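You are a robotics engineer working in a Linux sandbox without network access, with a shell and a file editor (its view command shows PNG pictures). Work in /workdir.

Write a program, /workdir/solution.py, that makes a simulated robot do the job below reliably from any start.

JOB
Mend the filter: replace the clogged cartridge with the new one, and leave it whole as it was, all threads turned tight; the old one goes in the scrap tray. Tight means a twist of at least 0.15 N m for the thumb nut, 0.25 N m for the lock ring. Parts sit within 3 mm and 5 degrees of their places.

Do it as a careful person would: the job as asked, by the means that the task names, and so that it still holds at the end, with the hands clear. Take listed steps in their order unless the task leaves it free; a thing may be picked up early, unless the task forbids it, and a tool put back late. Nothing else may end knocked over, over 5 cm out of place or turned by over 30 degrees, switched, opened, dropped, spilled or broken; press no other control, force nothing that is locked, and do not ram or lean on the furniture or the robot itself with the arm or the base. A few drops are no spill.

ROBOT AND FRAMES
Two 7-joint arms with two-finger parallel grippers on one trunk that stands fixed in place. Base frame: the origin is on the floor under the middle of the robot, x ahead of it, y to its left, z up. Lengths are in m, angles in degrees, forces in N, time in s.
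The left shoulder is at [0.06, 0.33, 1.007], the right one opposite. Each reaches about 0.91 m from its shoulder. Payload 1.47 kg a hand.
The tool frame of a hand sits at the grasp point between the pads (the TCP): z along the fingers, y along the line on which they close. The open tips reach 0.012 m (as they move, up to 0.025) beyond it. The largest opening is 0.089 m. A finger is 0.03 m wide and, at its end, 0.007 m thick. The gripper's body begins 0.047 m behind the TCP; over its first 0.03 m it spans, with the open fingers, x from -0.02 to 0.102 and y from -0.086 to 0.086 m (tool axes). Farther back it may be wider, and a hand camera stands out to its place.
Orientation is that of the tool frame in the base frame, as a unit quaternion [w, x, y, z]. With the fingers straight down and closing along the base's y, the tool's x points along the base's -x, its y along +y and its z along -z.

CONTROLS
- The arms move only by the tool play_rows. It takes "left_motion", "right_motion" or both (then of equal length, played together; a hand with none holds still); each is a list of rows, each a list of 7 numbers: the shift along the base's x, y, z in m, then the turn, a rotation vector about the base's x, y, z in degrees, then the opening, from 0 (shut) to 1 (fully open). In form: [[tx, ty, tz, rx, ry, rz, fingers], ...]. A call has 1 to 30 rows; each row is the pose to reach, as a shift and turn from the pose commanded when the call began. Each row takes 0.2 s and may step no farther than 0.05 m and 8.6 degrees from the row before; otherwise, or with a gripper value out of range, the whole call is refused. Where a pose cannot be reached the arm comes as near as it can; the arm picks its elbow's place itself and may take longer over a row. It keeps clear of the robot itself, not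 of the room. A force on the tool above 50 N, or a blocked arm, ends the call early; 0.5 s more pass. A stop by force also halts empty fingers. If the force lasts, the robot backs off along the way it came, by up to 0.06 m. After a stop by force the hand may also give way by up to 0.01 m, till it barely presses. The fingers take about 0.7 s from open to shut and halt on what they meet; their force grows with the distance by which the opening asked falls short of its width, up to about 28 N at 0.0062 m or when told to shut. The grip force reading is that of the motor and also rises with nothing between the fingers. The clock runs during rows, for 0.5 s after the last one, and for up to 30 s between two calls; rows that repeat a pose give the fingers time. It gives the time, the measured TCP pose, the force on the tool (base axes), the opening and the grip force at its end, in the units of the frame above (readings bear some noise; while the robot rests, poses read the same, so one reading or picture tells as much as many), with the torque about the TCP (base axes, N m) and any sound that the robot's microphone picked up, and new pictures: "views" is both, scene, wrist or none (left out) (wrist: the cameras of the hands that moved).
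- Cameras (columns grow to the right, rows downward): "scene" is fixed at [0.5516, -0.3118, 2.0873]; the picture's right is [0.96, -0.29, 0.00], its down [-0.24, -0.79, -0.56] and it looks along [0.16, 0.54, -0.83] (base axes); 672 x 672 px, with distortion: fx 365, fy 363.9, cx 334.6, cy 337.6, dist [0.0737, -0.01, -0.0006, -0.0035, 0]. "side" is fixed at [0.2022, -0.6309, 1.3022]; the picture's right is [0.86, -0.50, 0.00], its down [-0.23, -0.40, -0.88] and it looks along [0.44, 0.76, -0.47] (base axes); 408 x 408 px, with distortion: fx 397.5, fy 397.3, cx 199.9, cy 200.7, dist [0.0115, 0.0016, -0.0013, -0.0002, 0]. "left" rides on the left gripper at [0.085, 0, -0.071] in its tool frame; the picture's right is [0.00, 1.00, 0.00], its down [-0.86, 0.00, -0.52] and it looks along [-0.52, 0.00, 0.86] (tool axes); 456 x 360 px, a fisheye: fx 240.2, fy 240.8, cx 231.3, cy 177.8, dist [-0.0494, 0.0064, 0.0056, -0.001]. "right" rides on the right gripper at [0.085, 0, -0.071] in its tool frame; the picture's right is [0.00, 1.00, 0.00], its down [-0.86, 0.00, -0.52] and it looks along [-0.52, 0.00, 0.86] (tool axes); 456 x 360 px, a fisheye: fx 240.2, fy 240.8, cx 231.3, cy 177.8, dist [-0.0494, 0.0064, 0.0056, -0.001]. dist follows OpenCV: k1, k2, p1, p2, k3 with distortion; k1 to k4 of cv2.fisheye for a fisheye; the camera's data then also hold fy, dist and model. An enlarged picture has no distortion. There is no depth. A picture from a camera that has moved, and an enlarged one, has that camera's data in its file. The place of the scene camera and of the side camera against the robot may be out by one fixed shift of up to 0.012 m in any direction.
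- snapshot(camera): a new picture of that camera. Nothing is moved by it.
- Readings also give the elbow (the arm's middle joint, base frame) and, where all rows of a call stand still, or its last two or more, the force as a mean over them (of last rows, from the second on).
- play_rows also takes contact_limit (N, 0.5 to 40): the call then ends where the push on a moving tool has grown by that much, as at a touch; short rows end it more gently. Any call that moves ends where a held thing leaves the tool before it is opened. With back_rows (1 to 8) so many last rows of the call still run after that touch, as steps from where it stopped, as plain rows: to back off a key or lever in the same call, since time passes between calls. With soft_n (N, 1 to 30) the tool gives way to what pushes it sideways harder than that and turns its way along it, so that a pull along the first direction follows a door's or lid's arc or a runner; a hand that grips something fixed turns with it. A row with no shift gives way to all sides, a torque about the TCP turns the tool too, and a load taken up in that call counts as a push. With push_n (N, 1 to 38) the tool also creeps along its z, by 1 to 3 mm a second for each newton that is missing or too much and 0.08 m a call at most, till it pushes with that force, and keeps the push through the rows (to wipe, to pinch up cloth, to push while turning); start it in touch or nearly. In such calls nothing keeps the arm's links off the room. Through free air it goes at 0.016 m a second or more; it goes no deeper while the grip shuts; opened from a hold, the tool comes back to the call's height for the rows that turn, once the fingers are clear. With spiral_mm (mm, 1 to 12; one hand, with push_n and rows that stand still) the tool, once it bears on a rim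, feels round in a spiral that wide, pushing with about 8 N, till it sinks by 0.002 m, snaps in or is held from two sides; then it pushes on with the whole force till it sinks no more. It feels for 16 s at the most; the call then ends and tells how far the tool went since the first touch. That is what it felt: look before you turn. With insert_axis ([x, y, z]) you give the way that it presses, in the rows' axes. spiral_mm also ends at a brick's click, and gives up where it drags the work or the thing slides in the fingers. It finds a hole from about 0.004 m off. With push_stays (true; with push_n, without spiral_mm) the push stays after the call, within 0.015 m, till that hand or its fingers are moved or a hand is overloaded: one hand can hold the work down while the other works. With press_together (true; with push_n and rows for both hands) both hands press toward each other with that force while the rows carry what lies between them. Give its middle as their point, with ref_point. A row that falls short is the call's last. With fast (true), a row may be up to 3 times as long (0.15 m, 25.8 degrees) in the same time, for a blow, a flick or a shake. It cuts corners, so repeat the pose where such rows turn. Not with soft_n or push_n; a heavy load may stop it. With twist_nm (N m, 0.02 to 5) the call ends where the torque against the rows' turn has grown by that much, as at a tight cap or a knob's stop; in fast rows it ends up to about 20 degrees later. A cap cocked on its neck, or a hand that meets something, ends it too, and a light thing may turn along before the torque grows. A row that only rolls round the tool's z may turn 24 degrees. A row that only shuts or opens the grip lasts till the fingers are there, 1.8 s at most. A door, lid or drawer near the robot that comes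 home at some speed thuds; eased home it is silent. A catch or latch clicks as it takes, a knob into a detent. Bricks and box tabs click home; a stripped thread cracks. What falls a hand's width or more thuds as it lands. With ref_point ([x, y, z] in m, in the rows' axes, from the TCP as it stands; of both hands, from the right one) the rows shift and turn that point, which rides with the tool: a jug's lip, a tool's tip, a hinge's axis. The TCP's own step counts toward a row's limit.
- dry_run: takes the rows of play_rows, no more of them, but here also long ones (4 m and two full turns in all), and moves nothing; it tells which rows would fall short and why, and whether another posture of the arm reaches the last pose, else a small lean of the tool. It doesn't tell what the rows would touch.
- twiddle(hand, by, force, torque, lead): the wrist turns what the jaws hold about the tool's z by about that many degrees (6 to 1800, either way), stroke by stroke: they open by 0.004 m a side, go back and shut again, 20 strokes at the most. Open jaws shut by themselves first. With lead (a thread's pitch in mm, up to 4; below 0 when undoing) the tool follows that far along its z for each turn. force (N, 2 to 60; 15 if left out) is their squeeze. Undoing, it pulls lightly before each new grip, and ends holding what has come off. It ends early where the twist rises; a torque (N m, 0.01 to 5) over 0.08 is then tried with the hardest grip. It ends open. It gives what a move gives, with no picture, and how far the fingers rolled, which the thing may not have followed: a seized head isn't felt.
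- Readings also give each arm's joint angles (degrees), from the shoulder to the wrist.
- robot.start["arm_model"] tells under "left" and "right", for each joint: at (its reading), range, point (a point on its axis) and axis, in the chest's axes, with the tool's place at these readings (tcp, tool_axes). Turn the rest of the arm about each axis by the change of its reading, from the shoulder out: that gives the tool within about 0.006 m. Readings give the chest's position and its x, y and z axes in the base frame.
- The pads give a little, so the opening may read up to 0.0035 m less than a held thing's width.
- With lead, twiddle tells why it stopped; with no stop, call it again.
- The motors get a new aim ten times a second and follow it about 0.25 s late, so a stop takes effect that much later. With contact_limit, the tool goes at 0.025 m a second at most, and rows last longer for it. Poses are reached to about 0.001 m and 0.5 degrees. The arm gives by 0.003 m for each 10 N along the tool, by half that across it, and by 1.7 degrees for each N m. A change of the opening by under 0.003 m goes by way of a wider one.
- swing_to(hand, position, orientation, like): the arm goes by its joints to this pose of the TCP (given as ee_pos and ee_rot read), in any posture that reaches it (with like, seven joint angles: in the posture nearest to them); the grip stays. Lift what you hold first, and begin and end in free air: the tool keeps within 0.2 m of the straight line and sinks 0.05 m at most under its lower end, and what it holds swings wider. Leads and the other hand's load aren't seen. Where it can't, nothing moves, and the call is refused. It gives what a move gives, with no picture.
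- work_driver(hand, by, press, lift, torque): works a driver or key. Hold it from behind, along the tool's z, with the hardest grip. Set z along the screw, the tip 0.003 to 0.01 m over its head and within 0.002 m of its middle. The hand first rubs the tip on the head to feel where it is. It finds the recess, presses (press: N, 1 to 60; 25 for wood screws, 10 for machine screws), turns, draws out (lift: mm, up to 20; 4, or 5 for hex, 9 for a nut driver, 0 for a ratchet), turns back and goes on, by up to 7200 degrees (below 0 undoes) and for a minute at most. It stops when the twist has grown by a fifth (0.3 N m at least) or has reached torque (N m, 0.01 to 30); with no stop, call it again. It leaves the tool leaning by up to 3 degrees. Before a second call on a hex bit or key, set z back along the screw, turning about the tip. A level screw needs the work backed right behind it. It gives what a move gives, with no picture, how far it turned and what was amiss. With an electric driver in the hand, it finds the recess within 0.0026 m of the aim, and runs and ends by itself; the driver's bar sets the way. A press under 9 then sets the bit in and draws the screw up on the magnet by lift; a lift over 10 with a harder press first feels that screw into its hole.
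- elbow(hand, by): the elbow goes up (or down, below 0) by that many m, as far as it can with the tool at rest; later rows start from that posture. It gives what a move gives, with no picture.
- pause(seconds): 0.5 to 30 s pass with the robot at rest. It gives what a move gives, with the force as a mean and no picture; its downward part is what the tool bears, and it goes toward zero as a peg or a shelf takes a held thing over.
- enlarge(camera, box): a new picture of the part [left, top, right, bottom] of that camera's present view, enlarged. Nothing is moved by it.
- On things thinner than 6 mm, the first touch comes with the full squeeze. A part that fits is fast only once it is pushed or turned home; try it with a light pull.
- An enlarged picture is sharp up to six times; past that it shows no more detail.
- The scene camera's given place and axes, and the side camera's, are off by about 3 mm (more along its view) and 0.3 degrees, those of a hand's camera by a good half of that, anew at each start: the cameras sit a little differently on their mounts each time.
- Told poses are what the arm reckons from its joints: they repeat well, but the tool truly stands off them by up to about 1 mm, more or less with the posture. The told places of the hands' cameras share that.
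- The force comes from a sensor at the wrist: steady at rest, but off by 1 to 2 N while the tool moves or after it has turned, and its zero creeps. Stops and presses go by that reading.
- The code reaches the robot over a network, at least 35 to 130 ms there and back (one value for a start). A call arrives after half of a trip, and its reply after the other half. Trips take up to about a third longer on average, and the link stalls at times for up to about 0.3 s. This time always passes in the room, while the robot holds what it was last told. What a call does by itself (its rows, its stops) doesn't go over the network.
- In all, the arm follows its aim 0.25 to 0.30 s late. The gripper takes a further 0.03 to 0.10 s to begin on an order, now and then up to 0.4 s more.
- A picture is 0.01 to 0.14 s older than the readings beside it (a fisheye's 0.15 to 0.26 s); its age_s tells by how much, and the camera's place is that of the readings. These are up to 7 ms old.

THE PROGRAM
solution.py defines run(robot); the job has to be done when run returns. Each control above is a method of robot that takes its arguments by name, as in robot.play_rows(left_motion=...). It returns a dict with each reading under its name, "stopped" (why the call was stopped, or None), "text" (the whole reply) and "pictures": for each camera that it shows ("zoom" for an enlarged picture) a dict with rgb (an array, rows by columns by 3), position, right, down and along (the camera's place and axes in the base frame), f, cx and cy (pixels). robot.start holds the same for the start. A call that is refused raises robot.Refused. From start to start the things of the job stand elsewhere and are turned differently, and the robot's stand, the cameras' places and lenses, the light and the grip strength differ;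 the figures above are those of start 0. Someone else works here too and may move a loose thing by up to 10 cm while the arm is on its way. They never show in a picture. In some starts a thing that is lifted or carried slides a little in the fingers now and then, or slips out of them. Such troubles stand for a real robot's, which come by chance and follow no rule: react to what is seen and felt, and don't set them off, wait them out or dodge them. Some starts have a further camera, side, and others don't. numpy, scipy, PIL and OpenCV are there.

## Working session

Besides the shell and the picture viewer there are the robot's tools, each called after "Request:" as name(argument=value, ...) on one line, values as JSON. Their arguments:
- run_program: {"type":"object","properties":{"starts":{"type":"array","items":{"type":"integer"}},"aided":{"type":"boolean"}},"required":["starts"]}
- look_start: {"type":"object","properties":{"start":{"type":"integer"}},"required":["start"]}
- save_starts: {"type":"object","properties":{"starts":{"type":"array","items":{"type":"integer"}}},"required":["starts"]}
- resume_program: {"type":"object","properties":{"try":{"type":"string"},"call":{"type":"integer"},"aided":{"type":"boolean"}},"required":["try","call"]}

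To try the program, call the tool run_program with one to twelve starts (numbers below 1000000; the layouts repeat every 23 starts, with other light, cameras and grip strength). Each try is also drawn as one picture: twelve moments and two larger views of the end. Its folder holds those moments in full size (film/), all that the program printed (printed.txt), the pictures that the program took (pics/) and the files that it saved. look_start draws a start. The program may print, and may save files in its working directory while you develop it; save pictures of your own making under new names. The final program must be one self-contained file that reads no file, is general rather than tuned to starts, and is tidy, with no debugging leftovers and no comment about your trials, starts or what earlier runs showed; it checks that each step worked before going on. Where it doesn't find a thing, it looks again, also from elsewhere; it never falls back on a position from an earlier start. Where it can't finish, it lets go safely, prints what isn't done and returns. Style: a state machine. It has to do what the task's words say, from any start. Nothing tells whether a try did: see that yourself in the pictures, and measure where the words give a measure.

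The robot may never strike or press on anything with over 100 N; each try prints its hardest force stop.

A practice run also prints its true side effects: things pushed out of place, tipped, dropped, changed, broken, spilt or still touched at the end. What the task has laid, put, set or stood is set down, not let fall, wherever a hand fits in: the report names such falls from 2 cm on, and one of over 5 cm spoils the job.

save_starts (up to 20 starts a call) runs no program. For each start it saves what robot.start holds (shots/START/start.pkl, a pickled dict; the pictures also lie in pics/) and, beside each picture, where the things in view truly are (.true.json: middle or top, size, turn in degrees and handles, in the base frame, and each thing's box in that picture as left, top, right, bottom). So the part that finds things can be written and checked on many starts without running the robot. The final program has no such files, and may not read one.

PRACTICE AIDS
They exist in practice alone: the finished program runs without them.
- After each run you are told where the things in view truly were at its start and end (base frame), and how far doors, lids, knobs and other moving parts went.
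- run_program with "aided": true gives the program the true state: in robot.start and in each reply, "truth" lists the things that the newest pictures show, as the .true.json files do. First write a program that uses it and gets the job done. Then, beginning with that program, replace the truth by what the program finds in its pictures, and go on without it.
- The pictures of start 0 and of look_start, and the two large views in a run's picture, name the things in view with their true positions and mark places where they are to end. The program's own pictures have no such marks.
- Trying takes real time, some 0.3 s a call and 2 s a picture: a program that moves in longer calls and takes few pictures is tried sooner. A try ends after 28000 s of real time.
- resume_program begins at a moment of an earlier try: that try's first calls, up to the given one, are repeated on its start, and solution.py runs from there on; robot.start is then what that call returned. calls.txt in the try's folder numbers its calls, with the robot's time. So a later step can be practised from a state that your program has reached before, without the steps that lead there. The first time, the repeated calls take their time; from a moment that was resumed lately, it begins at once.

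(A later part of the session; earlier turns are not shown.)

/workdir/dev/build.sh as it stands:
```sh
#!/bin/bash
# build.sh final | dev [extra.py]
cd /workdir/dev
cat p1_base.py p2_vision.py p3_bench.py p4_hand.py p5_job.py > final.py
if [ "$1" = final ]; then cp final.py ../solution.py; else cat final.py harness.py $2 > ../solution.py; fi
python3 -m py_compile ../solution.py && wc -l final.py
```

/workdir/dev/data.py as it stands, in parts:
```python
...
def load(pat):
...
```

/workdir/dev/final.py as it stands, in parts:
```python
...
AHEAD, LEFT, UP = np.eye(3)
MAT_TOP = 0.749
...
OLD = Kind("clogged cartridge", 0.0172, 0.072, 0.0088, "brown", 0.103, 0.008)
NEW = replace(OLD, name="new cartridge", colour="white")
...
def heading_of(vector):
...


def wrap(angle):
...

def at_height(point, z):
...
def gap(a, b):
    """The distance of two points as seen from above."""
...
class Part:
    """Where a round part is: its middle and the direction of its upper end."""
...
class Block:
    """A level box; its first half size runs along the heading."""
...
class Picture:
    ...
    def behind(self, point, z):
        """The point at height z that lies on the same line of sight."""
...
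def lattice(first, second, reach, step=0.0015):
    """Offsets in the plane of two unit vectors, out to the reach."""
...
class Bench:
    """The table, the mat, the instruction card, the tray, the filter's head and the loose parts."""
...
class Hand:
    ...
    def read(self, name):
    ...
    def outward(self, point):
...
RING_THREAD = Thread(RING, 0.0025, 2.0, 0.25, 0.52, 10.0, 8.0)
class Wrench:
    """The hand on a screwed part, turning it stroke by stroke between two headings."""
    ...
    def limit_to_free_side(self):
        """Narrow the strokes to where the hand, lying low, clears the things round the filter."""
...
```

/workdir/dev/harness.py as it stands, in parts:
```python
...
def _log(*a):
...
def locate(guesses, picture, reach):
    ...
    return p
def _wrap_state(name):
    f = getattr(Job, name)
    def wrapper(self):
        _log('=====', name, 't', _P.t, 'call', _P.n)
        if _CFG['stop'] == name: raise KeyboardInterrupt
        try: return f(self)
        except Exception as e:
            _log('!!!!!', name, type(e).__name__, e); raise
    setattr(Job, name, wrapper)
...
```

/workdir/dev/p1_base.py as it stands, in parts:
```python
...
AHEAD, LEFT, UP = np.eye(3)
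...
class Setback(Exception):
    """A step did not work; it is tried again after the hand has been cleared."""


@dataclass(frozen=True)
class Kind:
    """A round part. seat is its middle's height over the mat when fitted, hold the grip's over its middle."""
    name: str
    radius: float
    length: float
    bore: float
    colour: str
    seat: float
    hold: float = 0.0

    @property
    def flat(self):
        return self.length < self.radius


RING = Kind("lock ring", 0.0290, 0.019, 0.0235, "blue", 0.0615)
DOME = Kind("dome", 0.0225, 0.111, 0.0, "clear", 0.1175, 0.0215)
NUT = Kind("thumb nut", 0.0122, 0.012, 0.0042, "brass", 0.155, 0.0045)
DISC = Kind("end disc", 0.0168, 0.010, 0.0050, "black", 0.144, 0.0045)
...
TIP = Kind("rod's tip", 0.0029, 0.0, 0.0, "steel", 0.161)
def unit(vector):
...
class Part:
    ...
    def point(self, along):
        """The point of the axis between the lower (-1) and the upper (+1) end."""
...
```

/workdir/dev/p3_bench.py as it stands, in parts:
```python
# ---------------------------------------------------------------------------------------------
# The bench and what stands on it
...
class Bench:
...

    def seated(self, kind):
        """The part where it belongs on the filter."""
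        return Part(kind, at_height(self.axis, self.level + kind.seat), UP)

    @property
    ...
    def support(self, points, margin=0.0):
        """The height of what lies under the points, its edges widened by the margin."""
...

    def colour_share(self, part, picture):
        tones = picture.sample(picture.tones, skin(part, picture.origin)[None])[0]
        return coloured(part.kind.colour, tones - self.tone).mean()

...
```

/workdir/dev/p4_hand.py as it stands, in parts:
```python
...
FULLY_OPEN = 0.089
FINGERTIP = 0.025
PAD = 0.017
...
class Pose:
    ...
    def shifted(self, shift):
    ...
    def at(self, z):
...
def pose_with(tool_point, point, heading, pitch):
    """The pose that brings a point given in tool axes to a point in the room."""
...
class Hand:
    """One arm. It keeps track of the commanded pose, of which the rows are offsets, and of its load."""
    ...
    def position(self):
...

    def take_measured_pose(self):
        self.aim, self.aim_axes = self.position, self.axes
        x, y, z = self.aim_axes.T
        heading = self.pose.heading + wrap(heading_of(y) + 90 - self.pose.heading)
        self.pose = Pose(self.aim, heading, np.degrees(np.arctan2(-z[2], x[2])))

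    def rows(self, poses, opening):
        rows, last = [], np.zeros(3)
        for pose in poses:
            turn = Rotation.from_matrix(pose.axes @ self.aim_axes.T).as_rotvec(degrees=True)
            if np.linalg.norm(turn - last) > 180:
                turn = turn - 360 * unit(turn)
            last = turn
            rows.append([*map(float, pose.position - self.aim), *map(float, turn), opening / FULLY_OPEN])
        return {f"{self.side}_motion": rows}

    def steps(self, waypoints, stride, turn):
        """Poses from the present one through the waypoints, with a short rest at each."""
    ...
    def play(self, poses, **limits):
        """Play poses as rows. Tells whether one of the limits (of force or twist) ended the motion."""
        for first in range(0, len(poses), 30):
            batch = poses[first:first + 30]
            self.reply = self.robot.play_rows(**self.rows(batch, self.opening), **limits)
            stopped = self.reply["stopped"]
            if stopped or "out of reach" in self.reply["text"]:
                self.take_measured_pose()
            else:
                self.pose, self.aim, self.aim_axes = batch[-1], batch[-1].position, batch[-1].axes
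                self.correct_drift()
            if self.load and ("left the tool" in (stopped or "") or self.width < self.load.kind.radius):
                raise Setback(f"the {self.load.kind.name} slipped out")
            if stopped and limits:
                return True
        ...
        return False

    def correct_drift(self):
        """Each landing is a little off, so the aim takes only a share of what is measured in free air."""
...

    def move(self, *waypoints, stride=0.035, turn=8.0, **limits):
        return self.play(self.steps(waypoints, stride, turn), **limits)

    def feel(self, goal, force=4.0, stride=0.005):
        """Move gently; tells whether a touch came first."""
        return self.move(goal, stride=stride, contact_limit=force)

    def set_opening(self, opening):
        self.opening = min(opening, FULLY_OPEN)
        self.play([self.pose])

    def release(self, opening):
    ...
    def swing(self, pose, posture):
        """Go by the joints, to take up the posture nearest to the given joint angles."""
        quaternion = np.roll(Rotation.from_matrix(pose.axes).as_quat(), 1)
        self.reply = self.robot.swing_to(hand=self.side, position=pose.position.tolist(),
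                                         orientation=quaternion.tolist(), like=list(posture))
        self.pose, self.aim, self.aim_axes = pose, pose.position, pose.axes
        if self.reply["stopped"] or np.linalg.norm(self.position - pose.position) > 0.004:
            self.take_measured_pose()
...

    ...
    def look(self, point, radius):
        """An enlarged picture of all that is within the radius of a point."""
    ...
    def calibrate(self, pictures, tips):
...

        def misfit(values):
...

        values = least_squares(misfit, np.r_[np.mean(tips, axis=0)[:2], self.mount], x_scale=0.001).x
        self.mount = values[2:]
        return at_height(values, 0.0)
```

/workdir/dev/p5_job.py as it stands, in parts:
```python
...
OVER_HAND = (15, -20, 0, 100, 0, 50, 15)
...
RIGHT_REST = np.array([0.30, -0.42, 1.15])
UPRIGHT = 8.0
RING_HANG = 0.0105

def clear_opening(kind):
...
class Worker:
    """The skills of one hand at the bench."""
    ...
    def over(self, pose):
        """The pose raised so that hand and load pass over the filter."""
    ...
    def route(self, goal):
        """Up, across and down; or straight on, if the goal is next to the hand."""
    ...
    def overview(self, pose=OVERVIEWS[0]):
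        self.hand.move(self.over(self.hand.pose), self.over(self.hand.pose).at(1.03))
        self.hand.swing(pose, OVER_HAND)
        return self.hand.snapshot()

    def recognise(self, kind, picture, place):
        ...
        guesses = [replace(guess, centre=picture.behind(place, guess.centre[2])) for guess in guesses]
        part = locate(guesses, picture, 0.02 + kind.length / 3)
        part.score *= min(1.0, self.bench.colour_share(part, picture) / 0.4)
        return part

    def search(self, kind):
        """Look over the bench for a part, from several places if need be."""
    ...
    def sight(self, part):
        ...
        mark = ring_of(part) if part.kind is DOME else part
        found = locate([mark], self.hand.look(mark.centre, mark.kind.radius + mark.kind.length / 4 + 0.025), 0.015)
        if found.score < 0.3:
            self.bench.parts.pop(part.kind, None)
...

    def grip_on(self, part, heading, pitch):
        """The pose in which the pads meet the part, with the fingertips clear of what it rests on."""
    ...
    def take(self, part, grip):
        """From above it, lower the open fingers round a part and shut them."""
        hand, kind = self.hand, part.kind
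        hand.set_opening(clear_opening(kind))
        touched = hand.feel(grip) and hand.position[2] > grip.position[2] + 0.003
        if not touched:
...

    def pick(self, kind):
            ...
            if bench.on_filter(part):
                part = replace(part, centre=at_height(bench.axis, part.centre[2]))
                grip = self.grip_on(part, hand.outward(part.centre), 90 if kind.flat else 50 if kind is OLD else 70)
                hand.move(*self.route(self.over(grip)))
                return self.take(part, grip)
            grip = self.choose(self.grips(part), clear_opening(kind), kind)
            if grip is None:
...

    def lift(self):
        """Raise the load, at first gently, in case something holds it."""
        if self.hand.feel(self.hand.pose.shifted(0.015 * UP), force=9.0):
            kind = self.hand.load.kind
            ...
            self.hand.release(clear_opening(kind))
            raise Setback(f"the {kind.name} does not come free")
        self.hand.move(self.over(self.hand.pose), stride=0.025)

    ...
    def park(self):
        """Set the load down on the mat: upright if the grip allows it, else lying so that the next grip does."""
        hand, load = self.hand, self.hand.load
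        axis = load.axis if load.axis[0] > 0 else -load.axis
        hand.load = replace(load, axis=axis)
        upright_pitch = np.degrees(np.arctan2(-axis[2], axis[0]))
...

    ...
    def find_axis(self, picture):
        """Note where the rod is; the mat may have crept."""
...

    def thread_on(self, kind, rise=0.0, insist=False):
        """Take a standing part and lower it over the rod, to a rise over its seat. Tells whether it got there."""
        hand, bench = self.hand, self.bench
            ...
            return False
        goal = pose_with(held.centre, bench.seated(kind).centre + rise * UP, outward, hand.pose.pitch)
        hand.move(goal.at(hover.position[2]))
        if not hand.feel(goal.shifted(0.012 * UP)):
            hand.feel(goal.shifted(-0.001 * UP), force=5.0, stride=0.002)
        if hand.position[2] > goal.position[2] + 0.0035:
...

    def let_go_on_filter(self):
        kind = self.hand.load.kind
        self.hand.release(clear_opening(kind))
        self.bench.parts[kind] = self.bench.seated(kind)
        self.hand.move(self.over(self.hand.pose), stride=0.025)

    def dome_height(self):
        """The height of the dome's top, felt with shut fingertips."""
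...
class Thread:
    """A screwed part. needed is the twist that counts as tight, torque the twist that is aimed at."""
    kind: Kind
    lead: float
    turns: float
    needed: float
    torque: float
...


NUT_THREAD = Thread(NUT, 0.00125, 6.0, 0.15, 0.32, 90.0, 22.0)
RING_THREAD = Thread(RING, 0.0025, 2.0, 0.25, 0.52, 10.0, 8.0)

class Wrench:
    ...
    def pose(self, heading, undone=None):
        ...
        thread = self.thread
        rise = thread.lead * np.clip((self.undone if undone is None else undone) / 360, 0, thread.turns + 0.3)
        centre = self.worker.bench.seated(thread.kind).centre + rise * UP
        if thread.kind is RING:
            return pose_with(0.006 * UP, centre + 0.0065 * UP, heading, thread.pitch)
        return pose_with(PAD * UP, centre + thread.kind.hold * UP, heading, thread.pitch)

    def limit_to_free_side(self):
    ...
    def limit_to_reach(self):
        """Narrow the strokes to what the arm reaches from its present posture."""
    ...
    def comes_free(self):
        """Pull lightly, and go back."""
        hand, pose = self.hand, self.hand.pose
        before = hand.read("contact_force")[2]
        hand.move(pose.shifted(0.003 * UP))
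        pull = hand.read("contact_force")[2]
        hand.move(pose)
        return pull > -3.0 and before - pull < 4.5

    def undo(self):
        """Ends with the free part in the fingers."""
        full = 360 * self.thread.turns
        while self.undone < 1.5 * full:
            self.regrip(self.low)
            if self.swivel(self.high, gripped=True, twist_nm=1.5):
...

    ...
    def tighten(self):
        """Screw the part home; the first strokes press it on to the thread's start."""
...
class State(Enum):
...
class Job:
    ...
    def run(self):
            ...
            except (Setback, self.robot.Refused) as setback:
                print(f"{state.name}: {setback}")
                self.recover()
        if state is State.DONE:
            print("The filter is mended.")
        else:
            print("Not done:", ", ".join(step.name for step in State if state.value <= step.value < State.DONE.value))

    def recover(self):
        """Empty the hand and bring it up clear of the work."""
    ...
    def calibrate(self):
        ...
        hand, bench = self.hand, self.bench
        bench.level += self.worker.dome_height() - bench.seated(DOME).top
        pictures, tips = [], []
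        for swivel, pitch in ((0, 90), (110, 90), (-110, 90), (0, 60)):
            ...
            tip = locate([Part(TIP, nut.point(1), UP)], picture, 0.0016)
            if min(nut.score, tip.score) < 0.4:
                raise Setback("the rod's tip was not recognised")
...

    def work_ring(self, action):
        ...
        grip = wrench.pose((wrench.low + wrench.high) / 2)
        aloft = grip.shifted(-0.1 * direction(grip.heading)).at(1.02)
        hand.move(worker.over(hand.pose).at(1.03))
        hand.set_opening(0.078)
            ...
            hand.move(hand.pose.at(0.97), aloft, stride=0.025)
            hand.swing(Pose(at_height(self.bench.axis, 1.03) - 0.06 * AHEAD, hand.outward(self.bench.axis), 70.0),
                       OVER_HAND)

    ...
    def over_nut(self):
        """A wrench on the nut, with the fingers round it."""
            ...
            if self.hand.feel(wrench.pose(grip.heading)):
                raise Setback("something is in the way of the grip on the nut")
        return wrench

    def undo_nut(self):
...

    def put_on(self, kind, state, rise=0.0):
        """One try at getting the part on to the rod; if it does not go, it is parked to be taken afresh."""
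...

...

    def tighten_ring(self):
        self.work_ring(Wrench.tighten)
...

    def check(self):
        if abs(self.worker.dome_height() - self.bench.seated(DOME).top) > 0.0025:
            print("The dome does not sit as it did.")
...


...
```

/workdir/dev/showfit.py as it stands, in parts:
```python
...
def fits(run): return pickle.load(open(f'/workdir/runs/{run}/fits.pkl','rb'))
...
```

```bash
cd /workdir; sed -n '1,56p' runs/013_start22/log.txt | grep 'FIT\|enlar\|=====' | cut -c1-170; python3 - <<'E'
import sys; sys.path.insert(0,'dev')
from showfit import *
for run in ('013_start22','013_start21','013_start3'):
    F=fits(run); print(run, F[-1]['mount'][:3]*1000, np.degrees(F[-1]['mount'][3:]))
print(pickle.load(open('dev/mounts.pkl','rb')))
E
```

```text
===== survey t 0 call 0
  4 enlar look<survey {'camera': 'left', 'box': [145, 89, 259, 203]}
      FIT#0 thumb nut c=[0.6264 0.237  0.904 ] tilt=0 hd=0 score=0.52 moved=20.3 true=[0.629, 0.237, 0.904] tilt 0 err=[-2.6  0.   0. ] 0.3s
  8 enlar look<search<survey {'camera': 'left', 'box': [62, 89, 132, 159]}
      FIT#1 new cartridge c=[0.6642 0.4393 0.776 ] tilt=0 hd=0 score=0.66 moved=32.1 true=[0.666, 0.435, 0.785] tilt 0 err=[-1.8  4.3 -9. ] 2.2s
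===== calibrate t 11.2 call 8
 14 enlar look<calibrate {'camera': 'left', 'box': [186, 149, 274, 237]}
      FIT#2 thumb nut c=[0.6267 0.2371 0.9043] tilt=0 hd=0 score=0.67 moved=0.3 true=[0.629, 0.237, 0.904] tilt 0 err=[-2.3  0.1  0.3] 0.1s
      FIT#3 rod's tip c=[0.6267 0.2372 0.9103] tilt=0 hd=0 score=0.95 moved=0.1 true=[0.629, 0.237, 0.829] tilt 0 err=[-2.3  0.2 81.3] 0.0s
 16 enlar look<calibrate {'camera': 'left', 'box': [187, 149, 275, 237]}
      FIT#4 thumb nut c=[0.6291 0.2355 0.9043] tilt=0 hd=0 score=0.64 moved=3.0 true=[0.629, 0.237, 0.904] tilt 0 err=[ 0.1 -1.5  0.3] 0.1s
      FIT#5 rod's tip c=[0.6291 0.2352 0.9103] tilt=0 hd=0 score=0.89 moved=0.3 true=[0.629, 0.237, 0.829] tilt 0 err=[ 0.1 -1.8 81.3] 0.0s
 18 enlar look<calibrate {'camera': 'left', 'box': [186, 147, 276, 237]}
      FIT#6 thumb nut c=[0.6294 0.2386 0.9043] tilt=0 hd=0 score=0.63 moved=3.4 true=[0.629, 0.237, 0.904] tilt 0 err=[0.4 1.6 0.3] 0.1s
      FIT#7 rod's tip c=[0.6296 0.239  0.9103] tilt=0 hd=0 score=0.91 moved=0.5 true=[0.629, 0.237, 0.829] tilt 0 err=[ 0.6  2.  81.3] 0.0s
 20 enlar look<calibrate {'camera': 'left', 'box': [189, 190, 271, 272]}
      FIT#8 thumb nut c=[0.635  0.2325 0.9043] tilt=0 hd=0 score=0.38 moved=9.7 true=[0.629, 0.237, 0.904] tilt 0 err=[ 6.  -4.5  0.3] 0.1s
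      FIT#9 rod's tip c=[0.6352 0.2309 0.9103] tilt=0 hd=0 score=0.32 moved=1.6 true=[0.629, 0.237, 0.829] tilt 0 err=[ 6.2 -6.1 81.3] 0.0s
===== calibrate t 34.3 call 22
 28 enlar look<calibrate {'camera': 'left', 'box': [186, 149, 274, 237]}
      FIT#10 thumb nut c=[0.6275 0.2372 0.9041] tilt=0 hd=0 score=0.65 moved=1.1 true=[0.629, 0.237, 0.904] tilt 0 err=[-1.5  0.2  0.1] 0.1s
      FIT#11 rod's tip c=[0.6268 0.2371 0.9101] tilt=0 hd=0 score=0.94 moved=0.8 true=[0.629, 0.237, 0.829] tilt 0 err=[-2.2  0.1 81.1] 0.0s
 30 enlar look<calibrate {'camera': 'left', 'box': [186, 148, 274, 236]}
      FIT#12 thumb nut c=[0.6295 0.2354 0.9041] tilt=0 hd=0 score=0.66 moved=3.4 true=[0.629, 0.237, 0.904] tilt 0 err=[ 0.5 -1.6  0.1] 0.1s
      FIT#13 rod's tip c=[0.6296 0.2352 0.9101] tilt=0 hd=0 score=0.95 moved=0.3 true=[0.629, 0.237, 0.829] tilt 0 err=[ 0.6 -1.8 81.1] 0.0s
 32 enlar look<calibrate {'camera': 'left', 'box': [186, 148, 274, 236]}
      FIT#14 thumb nut c=[0.6295 0.2388 0.9041] tilt=0 hd=0 score=0.64 moved=3.6 true=[0.629, 0.237, 0.904] tilt 0 err=[0.5 1.8 0.1] 0.1s
      FIT#15 rod's tip c=[0.6297 0.2392 0.9101] tilt=0 hd=0 score=0.92 moved=0.4 true=[0.629, 0.237, 0.829] tilt 0 err=[ 0.7  2.2 81.1] 0.0s
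 34 enlar look<calibrate {'camera': 'left', 'box': [190, 190, 272, 272]}
      FIT#16 thumb nut c=[0.6337 0.2463 0.9041] tilt=0 hd=0 score=0.44 moved=11.8 true=[0.629, 0.237, 0.904] tilt 0 err=[4.7 9.3 0.1] 0.1s
      FIT#17 rod's tip c=[0.6371 0.2466 0.9101] tilt=0 hd=0 score=0.54 moved=3.4 true=[0.629, 0.237, 0.829] tilt 0 err=[ 8.1  9.6 81.1] 0.0s
013_start22 [ 6.51128473 -3.03621872 -2.19693521] [ 1.17045512 -1.35666624 -4.33473846]
013_start21 [ 11.53232307  -1.36183992 -16.37583542] [ 0.96716062 -0.96962371 -2.27262573]
013_start3 [0. 0. 0.] [0. 0. 0.]
{'010_start23': array([ 6.87511482e-01,  1.10270417e-01, -1.33208180e-03, -4.44766617e-04,
        2.77318811e-03, -8.65465940e-04,  3.49628418e-04,  6.37521795e-04]), '010_start24': array([ 6.50478518e-01,  3.23678833e-01,  2.30681040e-04, -1.53709813e-03,
       -5.59192441e-03,  9.77538232e-04,  1.80957140e-03, -6.25453326e-03]), '010_start25': array([ 7.20097928e-01,  2.67380898e-01,  5.31565738e-04, -9.64497184e-05,
       -6.38979132e-03,  1.43548027e-03,  1.70539644e-05, -2.69840452e-03]), '010_start26': array([ 7.22448564e-01,  1.48637070e-01,  9.56198269e-04,  8.76154475e-04,
       -4.85690820e-04, -1.20158525e-04, -1.13442733e-03,  4.61303780e-03]), '010_start27': array([ 7.00053843e-01,  1.13760794e-01,  6.94003290e-04,  1.76672653e-03,
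        2.18586219e-05,  2.88998183e-04, -1.33580647e-03,  2.51266557e-03]), '010_start28': array([ 7.01074017e-01,  2.19125030e-01,  2.67718864e-03, -5.20119252e-04,
       -9.98992464e-04, -7.29448020e-05,  3.83582949e-04, -5.21008526e-03]), '010_start30': array([ 6.82009219e-01,  1.16006212e-01, -1.15331995e-03, -1.46893491e-05,
        2.40592763e-03, -3.73434861e-04,  1.17983075e-04,  4.64708273e-04]), '010_start32': array([ 7.04357194e-01,  2.48031811e-01, -1.04271920e-03, -1.52376335e-03,
        9.30472429e-04, -8.67719228e-04,  1.14548515e-04,  1.20775812e-03]), '010_start33': array([ 7.23810172e-01,  2.83953455e-01, -1.13166020e-03, -1.02767226e-03,
        4.64631744e-03, -1.63717406e-03,  5.94709924e-04, -8.22738001e-04]), '010_start39': array([ 6.44910083e-01,  3.64747850e-01,  3.23384365e-04,  1.86649588e-03,
       -6.94641646e-04,  1.04124392e-03,  1.22750159e-03, -4.42236654e-03]), '010_start41': array([ 7.03966742e-01,  1.08029167e-01, -9.60938461e-04,  1.57631739e-03,
        2.42376201e-03, -2.23213810e-04,  1.64080610e-03, -4.39918713e-03]), '010_start44': array([ 7.18259039e-01,  2.79738274e-01, -1.61825549e-03,  1.47800303e-03,
        9.72497827e-04,  3.51568167e-04,  3.19545325e-04,  1.07945035e-03])}
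```

```bash
cd /workdir; cat dev/t4.py; cat dev/data.py; grep -n 'comes_free' runs/013_start2[12]/log.txt | grep ring -v | head -0; grep 'comes_free\|swivel<undo<work' runs/013_start22/log.txt | head -16 | sed 's/ q=\[[^]]*\]//' | cut -c1-150; grep -h -o 'the commanded pose.*' runs/013_start22/calls.txt runs/013_start22/log.txt | sort | uniq -c | sort -rn | head -3
```

```text
exec(open('p1_base.py').read()+open('p2_vision.py').read()+open('p3_bench.py').read())
from data import *; from mont import mont
import time
np.set_printoptions(precision=3,suppress=True,linewidth=200)
def box(im,pic,b,col):
    c=[b.centre+b.axes@(b.half*[x,y,1]) for x,y in((1,1),(1,-1),(-1,-1),(-1,1),(1,1))]
    P=np.vstack([np.linspace(c[i],c[i+1],20) for i in range(4)])
    cv2.polylines(im,[pic.project(P).astype(np.int32)],False,col,1)
if __name__=='__main__':
  D=load('010_*'); ims=[]
  for k,d in D.items():
    e=d[0]; T={t['name']:t for t in e['truth']}; pic=Picture(e['cam'],e['R'],np.zeros(6)); t0=time.time()
    B=Bench(pic); F=np.array(T['filter head']['centre']); rough=B.axis-F; B.axis=F*[1,1,0]; B.find_plate(pic); t1=time.time()
    H=list(B.hints(pic,NEW)); N=np.array(T['new cartridge']['centre'])
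    print(k[-2:],'mat',(B.mat.centre-T['filter board']['centre'])[:2],2*B.mat.half[:2],'tray',(B.tray.centre-T['filter scrap']['top'])[:2],2*B.tray.half[:2],'F',rough[:2],round(wrap(2*(B.heading-T['filter head']['yaw']))/2),'hints',[int(1000*gap(pic.behind(h,N[2]),N)) for h in H],len(B.card),round(t1-t0,1),round(time.time()-t1,1))
    im=e['cam']['rgb'][...,::-1].copy()
    box(im,pic,B.mat,(0,255,0));box(im,pic,B.tray,(255,255,0));box(im,pic,B.plate,(0,255,255))
    for c in B.card[:1]: box(im,pic,replace(c,half=c.half*[1,1,0]),(255,0,255))
    for i,h in enumerate(H): cv2.putText(im,str(i),tuple(pic.project(h).astype(int)),0,0.4,(0,0,255),1)
    ims.append(im[:240])
  mont(ims,'/workdir/v/a.jpg',4,240)
import pickle,glob,sys
sys.path.insert(0,'/workdir/dev')
def load(pat):
    return {f.split('/')[-2]:pickle.load(open(f,'rb')) for f in sorted(glob.glob('/workdir/runs/'+pat+'/data.pkl'))}
 48 play_ swivel<undo<work_ring<undo_ring t=75.1 p=[0.6268, 0.2331, 0.8186] h=50.9 a=9.9 F=[0.4, -3.4, 0.7] Tz=-0.04 w=0.0584
 52 play_ swivel<undo<work_ring<undo_ring t=83.7 p=[0.6273, 0.2337, 0.8191] h=51.0 a=9.9 F=[0.2, -3.6, 0.9] Tz=-0.01 w=0.0587
 56 play_ swivel<undo<work_ring<undo_ring t=94.0 p=[0.6272, 0.2341, 0.819] h=50.6 a=10.3 F=[5.6, -3.5, 0.9] Tz=-0.08 w=0.0578
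 60 play_ swivel<undo<work_ring<undo_ring t=104.4 p=[0.6277, 0.2346, 0.8207] h=50.8 a=9.7 F=[5.2, 1.8, 0.9] Tz=-0.09 w=0.0587
 64 play_ swivel<undo<work_ring<undo_ring t=113.6 p=[0.6273, 0.2341, 0.8208] h=50.6 a=10.0 F=[1.9, -0.1, 0.8] Tz=-0.08 w=0.0578
 68 play_ swivel<undo<work_ring<undo_ring t=122.7 p=[0.6275, 0.2344, 0.8215] h=50.9 a=9.8 F=[2.4, 1.5, 0.7] Tz=-0.05 w=0.0587
 72 play_ swivel<undo<work_ring<undo_ring t=132.1 p=[0.6273, 0.2342, 0.8216] h=50.7 a=10.0 F=[3.4, 0.6, 0.6] Tz=-0.03 w=0.0578
 76 play_ swivel<undo<work_ring<undo_ring t=140.9 p=[0.6273, 0.2342, 0.8227] h=50.7 a=9.9 F=[2.0, -1.2, 0.7] Tz=-0.05 w=0.0587
 80 play_ swivel<undo<work_ring<undo_ring t=150.3 p=[0.627, 0.2342, 0.823] h=50.7 a=10.1 F=[6.4, -1.9, -1.9] Tz=-0.12 w=0.0581
 81 play_ move<comes_free<undo<work_ring t=151.3 p=[0.627, 0.2342, 0.823] h=50.8 a=10.1 F=[7.4, -2.2, -5.1] Tz=-0.1 w=0.0581
 82 play_ move<comes_free<undo<work_ring t=152.3 p=[0.6269, 0.2342, 0.823] h=50.8 a=10.1 F=[6.9, -2.2, -1.9] Tz=-0.07 w=0.0581
 86 play_ swivel<undo<work_ring<undo_ring t=162.8 p=[0.6268, 0.2346, 0.8244] h=50.7 a=10.1 F=[1.9, -1.0, 0.9] Tz=-0.03 w=0.0587
 87 play_ move<comes_free<undo<work_ring t=163.8 p=[0.6263, 0.2359, 0.827] h=50.9 a=10.1 F=[0.5, -0.1, 0.5] Tz=-0.01 w=0.0587
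 88 play_ move<comes_free<undo<work_ring t=165.6 p=[0.627, 0.2347, 0.824] h=50.6 a=9.9 F=[2.4, -1.7, 0.2] Tz=-0.04 w=0.0587
140 play_ move<comes_free<undo<undo_nut t=282.2 p=[0.6288, 0.2409, 0.933] h=126.3 a=89.7 F=[-0.3, 4.6, -3.7] Tz=-0.02 w=0.0231
141 play_ move<comes_free<undo<undo_nut t=283.2 p=[0.6288, 0.2409, 0.933] h=126.4 a=89.7 F=[-1.7, 6.3, 0.4] Tz=-0.02 w=0.0231
     11 the commanded pose now lies on the row's line, as far along as the tool got
      1 the commanded pose is now the measured one
```

```bash
cd /workdir/dev; python3 t4.py | cut -c1-150; python3 - <<'E'
import json,glob
for s in (22,21,3,0):
    T=json.load(open(glob.glob(f'/workdir/shots/{s}/pics/*scene.true.json')[0]))
    T=T if isinstance(T,list) else T.get('things',T)
    print(s,[(t['name'],t.get('centre') or t.get('top'),t.get('yaw')) for t in T if t['name'] in('filter board','new cartridge','filter head')])
E
```

```text
23 mat [-0. -0.] [0.647 0.273] tray [0.001 0.   ] [0.143 0.112] F [-0.02   0.008] 1 hints [26, 43, 60, 260, 696, 147] 4 0.3 0.5
24 mat [-0.002  0.003] [0.638 0.272] tray [0.    0.005] [0.133 0.11 ] F [-0.016 -0.018] -1 hints [7, 66, 97, 185, 53, 235] 4 0.3 0.5
25 mat [-0.003  0.002] [0.269 0.633] tray [-0.003  0.005] [0.112 0.131] F [-0.023 -0.012] 0 hints [23, 23, 230, 262, 185, 215] 4 0.3 0.5
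26 mat [0.001 0.003] [0.273 0.641] tray [0.003 0.006] [0.138 0.11 ] F [-0.02   0.004] -1 hints [17, 37, 158, 30, 526, 116] 4 0.3 0.5
27 mat [0.002 0.006] [0.638 0.27 ] tray [0.004 0.009] [0.137 0.11 ] F [-0.021  0.013] 2 hints [26, 20, 49, 252, 164, 79] 4 0.3 0.5
28 mat [-0.001  0.005] [0.271 0.638] tray [-0.     0.008] [0.11  0.135] F [-0.024  0.001] 1 hints [20, 37, 31, 85, 503, 216] 4 0.3 0.5
30 mat [ 0.003 -0.001] [0.275 0.644] tray [0.001 0.   ] [0.111 0.141] F [-0.02   0.009] 1 hints [18, 28, 104, 257, 166, 411] 4 0.3 0.5
32 mat [-0.002 -0.001] [0.272 0.638] tray [-0.001 -0.001] [0.13 0.11] F [-0.022 -0.01 ] 0 hints [14, 32, 42, 284, 192, 102] 4 0.3 0.5
33 mat [0.002 0.001] [0.646 0.275] tray [ 0. -0.] [0.134 0.112] F [-0.019 -0.011] 0 hints [33, 33, 42, 207, 95, 559] 4 0.3 0.5
39 mat [ 0.003 -0.002] [0.271 0.637] tray [ 0.003 -0.   ] [0.133 0.107] F [-0.008 -0.026] 3 hints [8, 152, 40, 38, 95, 128] 4 0.3 0.5
41 mat [0.008 0.002] [0.639 0.283] tray [0.003 0.007] [0.137 0.11 ] F [-0.019  0.013] 4 hints [21, 29, 506, 73, 123, 43] 4 0.3 0.5
44 mat [0.    0.001] [0.64  0.271] tray [0.001 0.001] [0.129 0.11 ] F [-0.021 -0.01 ] 0 hints [40, 34, 288, 245, 251, 324] 4 0.3 0.5
22 [('filter head', [0.629, 0.237, 0.829], -68.0), ('new cartridge', [0.666, 0.435, 0.785], -76.0)]
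21 [('filter head', [0.719, 0.28, 0.829], -130.0), ('new cartridge', [0.824, 0.408, 0.785], -100.0)]
3 [('filter head', [0.723, 0.149, 0.829], -51.0), ('new cartridge', [0.668, 0.277, 0.785], -175.0)]
0 [('filter head', [0.687, 0.11, 0.829], -45.0), ('new cartridge', [0.727, 0.393, 0.756], 175.0)]
```

View /workdir/v/a.jpg

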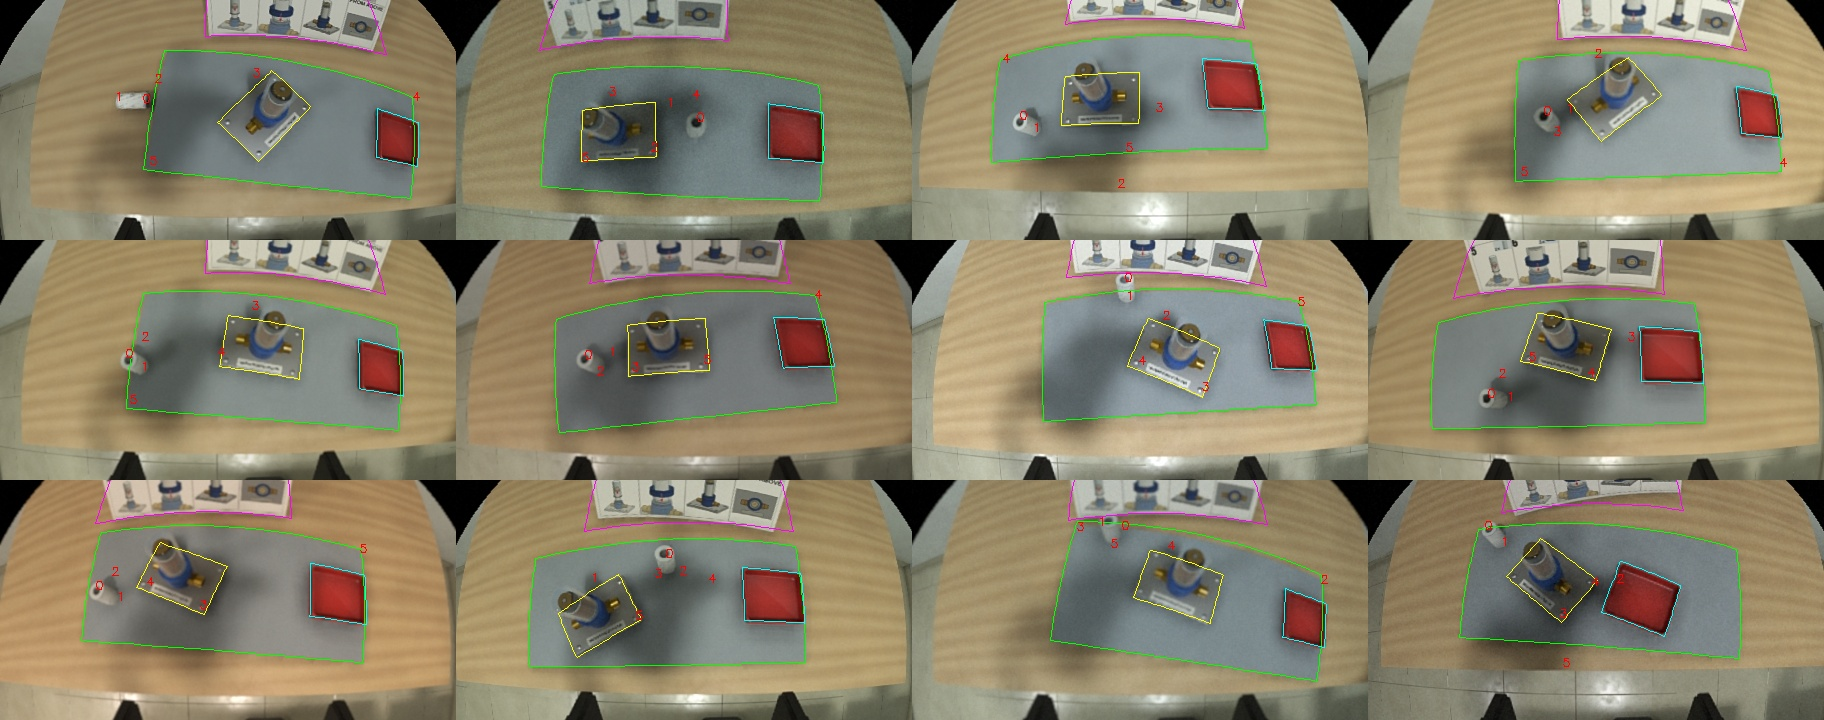

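```bash
cd /workdir; grep -h -o 'stopped in.*' runs/0{09,11}_start22/printed.txt runs/0{09,11}_start22/calls.txt 2>/dev/null | cut -c1-260 | sort | uniq | head -8; cat > dev/t5.py <<'E'
exec(open('/workdir/dev/final.py').read())
import json,glob
from types import SimpleNamespace as NS
for s in range(23):
    T={}
    for f in glob.glob(f'/workdir/shots/{s}/pics/*.true.json'):
        J=json.load(open(f)); J=J if isinstance(J,list) else J.get('things',J)
        T.update({t['name']:t for t in J})
    B=Bench.__new__(Bench); B.level=MAT_TOP; B.axis=np.array(T['filter head']['centre'])*[1,1,0]; B.heading=T['filter head']['yaw']; B.card=[]
    tr=T['filter scrap']; B.tray=Block(at_height(tr['top'],.764),np.array([.065,.055,.015]),tr['yaw'])
    n=T['new cartridge']; sh=np.array([.06,.33,1.007])
    hand=NS(outward=lambda p:heading_of(p-sh))
    out=[]
    for parts in ({NEW:Part(NEW,np.array(n['centre']),UP)},{OLD:Part(OLD,at_height(tr['top'],.789),UP)}):
        B.parts=parts; w=Wrench(NS(hand=hand,bench=B),RING_THREAD,0); w.limit_to_free_side(); o=hand.outward(B.axis); out.append((round(w.low-o),round(w.high-o)))
    d=np.array(n['centre'])-B.axis
    print(s,out,'new at',round(gap(n['centre'],B.axis),2),round(wrap(heading_of(d)-o)),'far',round(gap(n['centre'],sh),2),'tray',round(gap(tr['top'],B.axis),2),round(gap(tr['top'],sh),2))
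E
python3 dev/t5.py
```

```text
stopped in row 12 (left hand): the torque grew by the amount asked; the commanded pose is now the measured one
stopped in row 6 (left hand): the force on the tool changed by as much as was asked; the commanded pose now lies on the row's line, as far along as the tool got
0 [(-20, 60), (-20, 60)] new at 0.29 101 far 0.67 tray 0.33 0.8
1 [(-20, 60), (-20, 60)] new at 0.16 -88 far 0.62 tray 0.37 0.7
2 [(-20, 60), (-20, 60)] new at 0.16 114 far 0.62 tray 0.29 0.78
3 [(0, 60), (-20, 60)] new at 0.14 129 far 0.61 tray 0.35 0.84
4 [(-20, 60), (-20, 60)] new at 0.26 117 far 0.61 tray 0.29 0.79
5 [(-20, 60), (-20, 60)] new at 0.15 112 far 0.61 tray 0.3 0.78
6 [(-20, 60), (-20, 60)] new at 0.16 117 far 0.55 tray 0.29 0.77
7 [(-20, 60), (-20, 60)] new at 0.17 54 far 0.77 tray 0.28 0.82
8 [(-20, 60), (-20, 60)] new at 0.34 100 far 0.67 tray 0.2 0.74
9 [(-15, 60), (-20, 60)] new at 0.18 134 far 0.54 tray 0.21 0.69
10 [(-20, 60), (-20, 60)] new at 0.16 106 far 0.64 tray 0.33 0.73
11 [(-20, 60), (-20, 60)] new at 0.2 -70 far 0.71 tray 0.34 0.75
12 [(-20, 60), (-20, 60)] new at 0.34 94 far 0.68 tray 0.21 0.71
13 [(-20, 60), (-20, 60)] new at 0.14 41 far 0.76 tray 0.32 0.81
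14 [(-20, 60), (-20, 60)] new at 0.25 93 far 0.65 tray 0.31 0.73
15 [(-20, 60), (-20, 60)] new at 0.16 109 far 0.63 tray 0.24 0.8
16 [(-20, 60), (-20, 60)] new at 0.18 -58 far 0.69 tray 0.36 0.7
17 [(-20, 60), (-20, 60)] new at 0.21 79 far 0.71 tray 0.28 0.76
18 [(-20, 60), (-20, 60)] new at 0.18 69 far 0.77 tray 0.31 0.79
19 [(-20, 60), (-20, 60)] new at 0.33 84 far 0.7 tray 0.24 0.74
20 [(-20, 60), (-20, 60)] new at 0.2 81 far 0.72 tray 0.35 0.82
21 [(-20, 40), (-20, 40)] new at 0.17 55 far 0.77 tray 0.19 0.65
22 [(-20, 60), (-20, 60)] new at 0.2 89 far 0.62 tray 0.34 0.73
```

```bash
cd /workdir; python3 - <<'E'
import re
def sub(f, old, new, n=1):
    s=open(f).read(); assert s.count(old)>=1, (f, old); open(f,'w').write(s.replace(old,new) if n==0 else s.replace(old,new,n))
f='dev/p1_base.py'
sub(f,'''    """A step did not work; it is tried again after the hand has been cleared."""
''','''    """A step did not work; it is tried again after the hand has been cleared."""


class Stuck(Setback):
    """A part that was to be lifted is still held."""
''')
sub(f,'''    """A round part. seat is its middle's height over the mat when fitted, hold the grip's over its middle."""''',
'''    """A round part.

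    seat is its middle's height over the mat when it is fitted, and travel how far its thread takes it
    down to there. hold is the grip's height over its middle.
    """''')
sub(f,'''    hold: float = 0.0
''','''    hold: float = 0.0
    travel: float = 0.0
''')
sub(f,'"blue", 0.0615)','"blue", 0.0615, 0.0065, 0.005)')
sub(f,'0.155, 0.0045)','0.155, 0.0045, 0.0075)')

f='dev/p3_bench.py'
sub(f,'''    def seated(self, kind):
        """The part where it belongs on the filter."""
        return Part(kind, at_height(self.axis, self.level + kind.seat), UP)
''','''    def seated(self, kind, rise=0.0):
        """The part where it belongs on the filter, or that much higher."""
        return Part(kind, at_height(self.axis, self.level + kind.seat + rise), UP)
''')
sub(f,'''    def colour_share(''','''    def restings(self, part, picture):
        """The part, and the same on each other surface nearby, as far as a picture cannot tell them apart."""
        floors = np.unique(self.support(part.centre + lattice(AHEAD, LEFT, 0.02, 0.01)))
        return [replace(part, centre=picture.behind(part.centre, floor + part.depth)) for floor in floors]

    def colour_share(''')

f='dev/p4_hand.py'
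sub(f,'''    def take_measured_pose(self):''','''    def note_command(self, pose):
        self.pose, self.aim, self.aim_axes = pose, pose.position, pose.axes

    def take_measured_pose(self):''')
sub(f,'''                self.pose, self.aim, self.aim_axes = batch[-1], batch[-1].position, batch[-1].axes
                self.correct_drift()
''','''                self.note_command(batch[-1])
''')
sub(f,'''    def move(self, *waypoints, stride=0.035, turn=8.0, **limits):
        return self.play(self.steps(waypoints, stride, turn), **limits)

    def feel(self, goal, force=4.0, stride=0.005):
        """Move gently; tells whether a touch came first."""
        return self.move(goal, stride=stride, contact_limit=force)

    def set_opening(self, opening):
        self.opening = min(opening, FULLY_OPEN)
        self.play([self.pose])
''','''    def move(self, *waypoints, stride=0.035, turn=8.0):
        start = self.pose.position
        self.play(self.steps(waypoints, stride, turn))
        if np.linalg.norm(self.pose.position - start) > 0.01:
            self.correct_drift()

    def feel(self, goal, force=4.0, stride=0.005):
        """Move gently; tells whether a touch came first. The command then stays on the line of the motion."""
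        line = unit(goal.position - self.pose.position)
        touched = self.play(self.steps([goal], stride, 8.0), contact_limit=force)
        if touched:
            self.note_command(goal.shifted(line * ((self.position - goal.position) @ line)))
        return touched

    def set_opening(self, opening):
        if opening != self.opening:
            self.opening = opening
            self.play([self.pose])
''')
sub(f,'opening / FULLY_OPEN])','min(1.0, opening / FULLY_OPEN)])')
sub(f,'''        self.reply = self.robot.swing_to(hand=self.side, position=pose.position.tolist(),
                                         orientation=quaternion.tolist(), like=list(posture))
        self.pose, self.aim, self.aim_axes = pose, pose.position, pose.axes
''','''        self.reply = self.robot.swing_to(hand=self.side, position=pose.position.tolist(),
                                         orientation=quaternion.tolist(), like=list(posture))
        self.note_command(pose)
''')
sub(f,'''        values = least_squares(misfit, np.r_[np.mean(tips, axis=0)[:2], self.mount], x_scale=0.001).x
        self.mount = values[2:]
        return at_height(values, 0.0)
''','''        fit = least_squares(misfit, np.r_[np.mean(tips, axis=0)[:2], self.mount], x_scale=0.001)
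        if fit.cost > 25:
            raise Setback("the views of the rod do not agree")
        self.mount = fit.x[2:]
        return at_height(fit.x, 0.0)
''')

f='dev/p5_job.py'
sub(f,'''        self.hand.move(self.over(self.hand.pose), self.over(self.hand.pose).at(1.03))
        self.hand.swing(pose, OVER_HAND)
''','''        if self.hand.pose.position[2] < ALOFT:
            self.hand.move(self.hand.pose.at(ALOFT))
        self.hand.swing(pose, OVER_HAND)
''')
sub(f,'UPRIGHT = 8.0\n','ALOFT = 1.03\nUPRIGHT = 8.0\n')
sub(f,'''        part = locate(guesses, picture, 0.02 + kind.length / 3)
        part.score *= min(1.0, self.bench.colour_share(part, picture) / 0.4)
        return part
''','''        part = locate(guesses, picture, 0.02 + kind.length / 3)
        floor = self.bench.support(part.centre, 0.004)
        return replace(part, centre=picture.behind(part.centre, floor + part.depth),
                       score=part.score * min(1.0, self.bench.colour_share(part, picture) / 0.4))
''')
sub(f,'''        found = locate([mark], self.hand.look(mark.centre, mark.kind.radius + mark.kind.length / 4 + 0.025), 0.015)
''','''        picture = self.hand.look(mark.centre, mark.kind.radius + mark.kind.length / 4 + 0.025)
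        found = max((locate([guess], picture, 0.015) for guess in self.bench.restings(mark, picture)),
                    key=lambda candidate: candidate.score)
''')
sub(f,'''                part = replace(part, centre=at_height(bench.axis, part.centre[2]))
                grip = self.grip_on(part, hand.outward(part.centre), 90 if kind.flat else 50 if kind is OLD else 70)
                hand.move(*self.route(self.over(grip)))
                return self.take(part, grip)
''','''                heading, pitch = hand.outward(part.centre), 90 if kind.flat else 50 if kind is OLD else 70
                hand.set_opening(clear_opening(kind))
                hand.move(*self.route(self.over(self.grip_on(part, heading, pitch))))
                self.find_axis(hand.look(bench.seated(TIP).centre, 0.025))
                part = replace(part, centre=at_height(bench.axis, part.centre[2]))
                return self.take(part, self.grip_on(part, heading, pitch))
''')
sub(f,'''        hand.set_opening(clear_opening(kind))
        touched = hand.feel(grip)''','''        touched = hand.feel(grip)''')
sub(f,'force=9.0','force=7.0')
sub(f,'raise Setback(f"the {kind.name} does not come free")','raise Stuck(f"the {kind.name} does not come free")')
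sub(f,'''        axis = load.axis if load.axis[0] > 0 else -load.axis
''','''        axis = load.axis if load.axis @ [1, 0, -1] > 0 else -load.axis
''')
sub(f,'''    def thread_on(self, kind, rise=0.0, insist=False):
        """Take a standing part and lower it over the rod, to a rise over its seat. Tells whether it got there."""''',
'''    def thread_on(self, kind, insist):
        """Take a standing part and lower it over the rod till it rests. Tells whether it got there."""''')
sub(f,'bench.seated(kind).centre + rise * UP, outward','bench.seated(kind, kind.travel).centre, outward')
sub(f,'hand.feel(goal.shifted(-0.001 * UP), force=5.0, stride=0.002)','hand.feel(goal.shifted(-0.004 * UP), force=4.0, stride=0.002)')
s=open(f).read()
a=s.index('    def let_go_on_filter'); b=s.index('# ------',a)
s=s[:a]+'''    def misfit(self, kind):
        """By how much a part's top on the filter is too high, felt with the fingertips astride the rod."""
        hand = self.hand
        pose = pose_with(FINGERTIP * UP, self.bench.seated(kind).point(1), hand.outward(self.bench.axis), 90.0)
        hand.move(*self.route(pose.shifted(0.02 * UP)))
        hand.set_opening(2 * kind.bore + 0.003 if kind.bore else 0.0)
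        hand.feel(pose.shifted(0.005 * UP), force=3.0) or hand.feel(pose.shifted(-0.01 * UP), force=3.0, stride=0.002)
        excess = hand.position[2] - pose.position[2] + 0.0005
        hand.move(self.over(pose.shifted(0.02 * UP)))
        return excess

    def leave_on_filter(self, kind):
        """Let go of a part on the filter, and feel whether it is in its seat."""
        self.hand.release(clear_opening(kind))
        self.hand.move(self.over(self.hand.pose), stride=0.025)
        excess = self.misfit(kind)
        if excess > -0.005:
            self.bench.parts[kind] = self.bench.seated(kind, excess)
        if abs(excess) > 0.002:
            raise Setback(f"the {kind.name} is not in its seat")


'''+s[b:]
open(f,'w').write(s)
sub(f,'''    kind: Kind
    lead: float
    turns: float
''','''    kind: Kind
    turns: float
''')
sub(f,'Thread(NUT, 0.00125, 6.0,','Thread(NUT, 6.0,'); sub(f,'Thread(RING, 0.0025, 2.0,','Thread(RING, 2.0,')
sub(f,'''        rise = thread.lead * np.clip((self.undone if undone is None else undone) / 360, 0, thread.turns + 0.3)
        centre = self.worker.bench.seated(thread.kind).centre + rise * UP
        if thread.kind is RING:
            return pose_with(0.006 * UP, centre + 0.0065 * UP, heading, thread.pitch)
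        return pose_with(PAD * UP, centre + thread.kind.hold * UP, heading, thread.pitch)
''','''        share = np.clip((self.undone if undone is None else undone) / (360 * thread.turns), 0, 1.05)
        held = self.worker.bench.seated(thread.kind, share * thread.kind.travel + thread.kind.hold).centre
        return pose_with((0.006 if thread.kind is RING else PAD) * UP, held, heading, thread.pitch)
''')
sub(f,'''        """Pull lightly, and go back."""
        hand, pose = self.hand, self.hand.pose
        before = hand.read("contact_force")[2]
        hand.move(pose.shifted(0.003 * UP))
        pull = hand.read("contact_force")[2]
        hand.move(pose)
        return pull > -3.0 and before - pull < 4.5
''','''        """Pull lightly, see whether the hand rises, and go back."""
        hand, pose, before = self.hand, self.hand.pose, self.hand.position[2]
        hand.move(pose.shifted(0.003 * UP))
        rise = hand.position[2] - before
        hand.move(pose)
        return rise > 0.0014
''')
sub(f,'''        full = 360 * self.thread.turns
        while self.undone < 1.5 * full:''','''        full = 360 * self.thread.turns
        most = self.undone + 1.5 * full
        while self.undone < most:''')
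sub(f,'''                print(f"{state.name}: {setback}")
                self.recover()
''','''                print(f"{state.name}: {setback}")
                self.recover()
                if isinstance(setback, Stuck):
                    state = {State.PARK_DOME: State.UNDO_RING, State.PARK_NUT: State.UNDO_NUT}.get(state, state)
''')
sub(f,'self.bench.parts[kind] = self.bench.seated(kind)\n                hand.release','self.bench.parts[kind] = self.bench.seated(kind, kind.travel)\n                hand.release')
sub(f,'''        bench.level += self.worker.dome_height() - bench.seated(DOME).top
''','''        excess = self.worker.misfit(DOME)
        if abs(excess) > 0.008:
            raise Setback("the dome is not where it was seen")
        bench.level += excess
        hand.set_opening(FULLY_OPEN)
''')
sub(f,'if min(nut.score, tip.score) < 0.4:','if nut.score < 0.4 or tip.score < 0.6:')
sub(f,'.at(1.02)\n        hand.move(worker.over(hand.pose).at(1.03))','.at(ALOFT - 0.01)\n        hand.move(hand.pose.at(ALOFT))')
sub(f,'at_height(self.bench.axis, 1.03)','at_height(self.bench.axis, ALOFT)')
sub(f,'''                raise Setback("something is in the way of the grip on the nut")
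''','''                raise Setback("something is in the way of the grip on the nut")
        wrench.limit_to_reach()
''')
s=open(f).read()
a=s.index('    def put_on(self'); b=s.index('    def tighten_ring',a)
s=s[:a]+'''    def put_on(self, kind, state):
        """One try at getting the part on to the rod; if it does not go, it is parked to be taken afresh."""
        if self.worker.thread_on(kind, insist=self.visits[state] > 2):
            return True
        self.worker.park()
        return False

    def fit_new(self):
        if not self.put_on(NEW, State.FIT_NEW):
            return State.FIT_NEW
        self.worker.leave_on_filter(NEW)
        return State.FIT_DISC

    def fit_disc(self):
        if not self.put_on(DISC, State.FIT_DISC):
            return State.FIT_DISC
        self.worker.leave_on_filter(DISC)
        return State.FIT_NUT

    def fit_nut(self):
        if not self.put_on(NUT, State.FIT_NUT):
            return State.FIT_NUT
        self.undone[NUT] = 360 * NUT_THREAD.turns
        return State.TIGHTEN_NUT

    def tighten_nut(self):
        wrench = self.over_nut()
        try:
            wrench.tighten()
        finally:
            self.undone[NUT] = wrench.undone
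        self.worker.leave_on_filter(NUT)
        return State.FIT_DOME

    def fit_dome(self):
        if not self.put_on(DOME, State.FIT_DOME):
            return State.FIT_DOME
        self.worker.leave_on_filter(DOME)
        self.undone[RING] = 360 * RING_THREAD.turns
        return State.TIGHTEN_RING

'''+s[b:]
s=s.replace('if abs(self.worker.dome_height() - self.bench.seated(DOME).top) > 0.0025:','if abs(self.worker.misfit(DOME)) > 0.002:')
open(f,'w').write(s)

f='dev/harness.py'
sub(f,"def _wrap_state(name):",'''_calibrate = Hand.calibrate
def _cal(self, pictures, tips):
    r = _calibrate(self, pictures, tips); _log('      MOUNT', self.mount[:3]*1000, np.degrees(self.mount[3:]), 'axis', r, 'res', [((p.behind(t, t[2]) - t)*1000).round(1) for p, t in zip(pictures, tips)][:0]); return r
Hand.calibrate = _cal
_misfit = Worker.misfit
def _mis(self, kind):
    r = _misfit(self, kind); _log('      MISFIT', kind.name, round(r*1000, 1)); return r
Worker.misfit = _mis
def _wrap_state(name):''')
E
dev/build.sh dev
```

```text
1462 final.py
```

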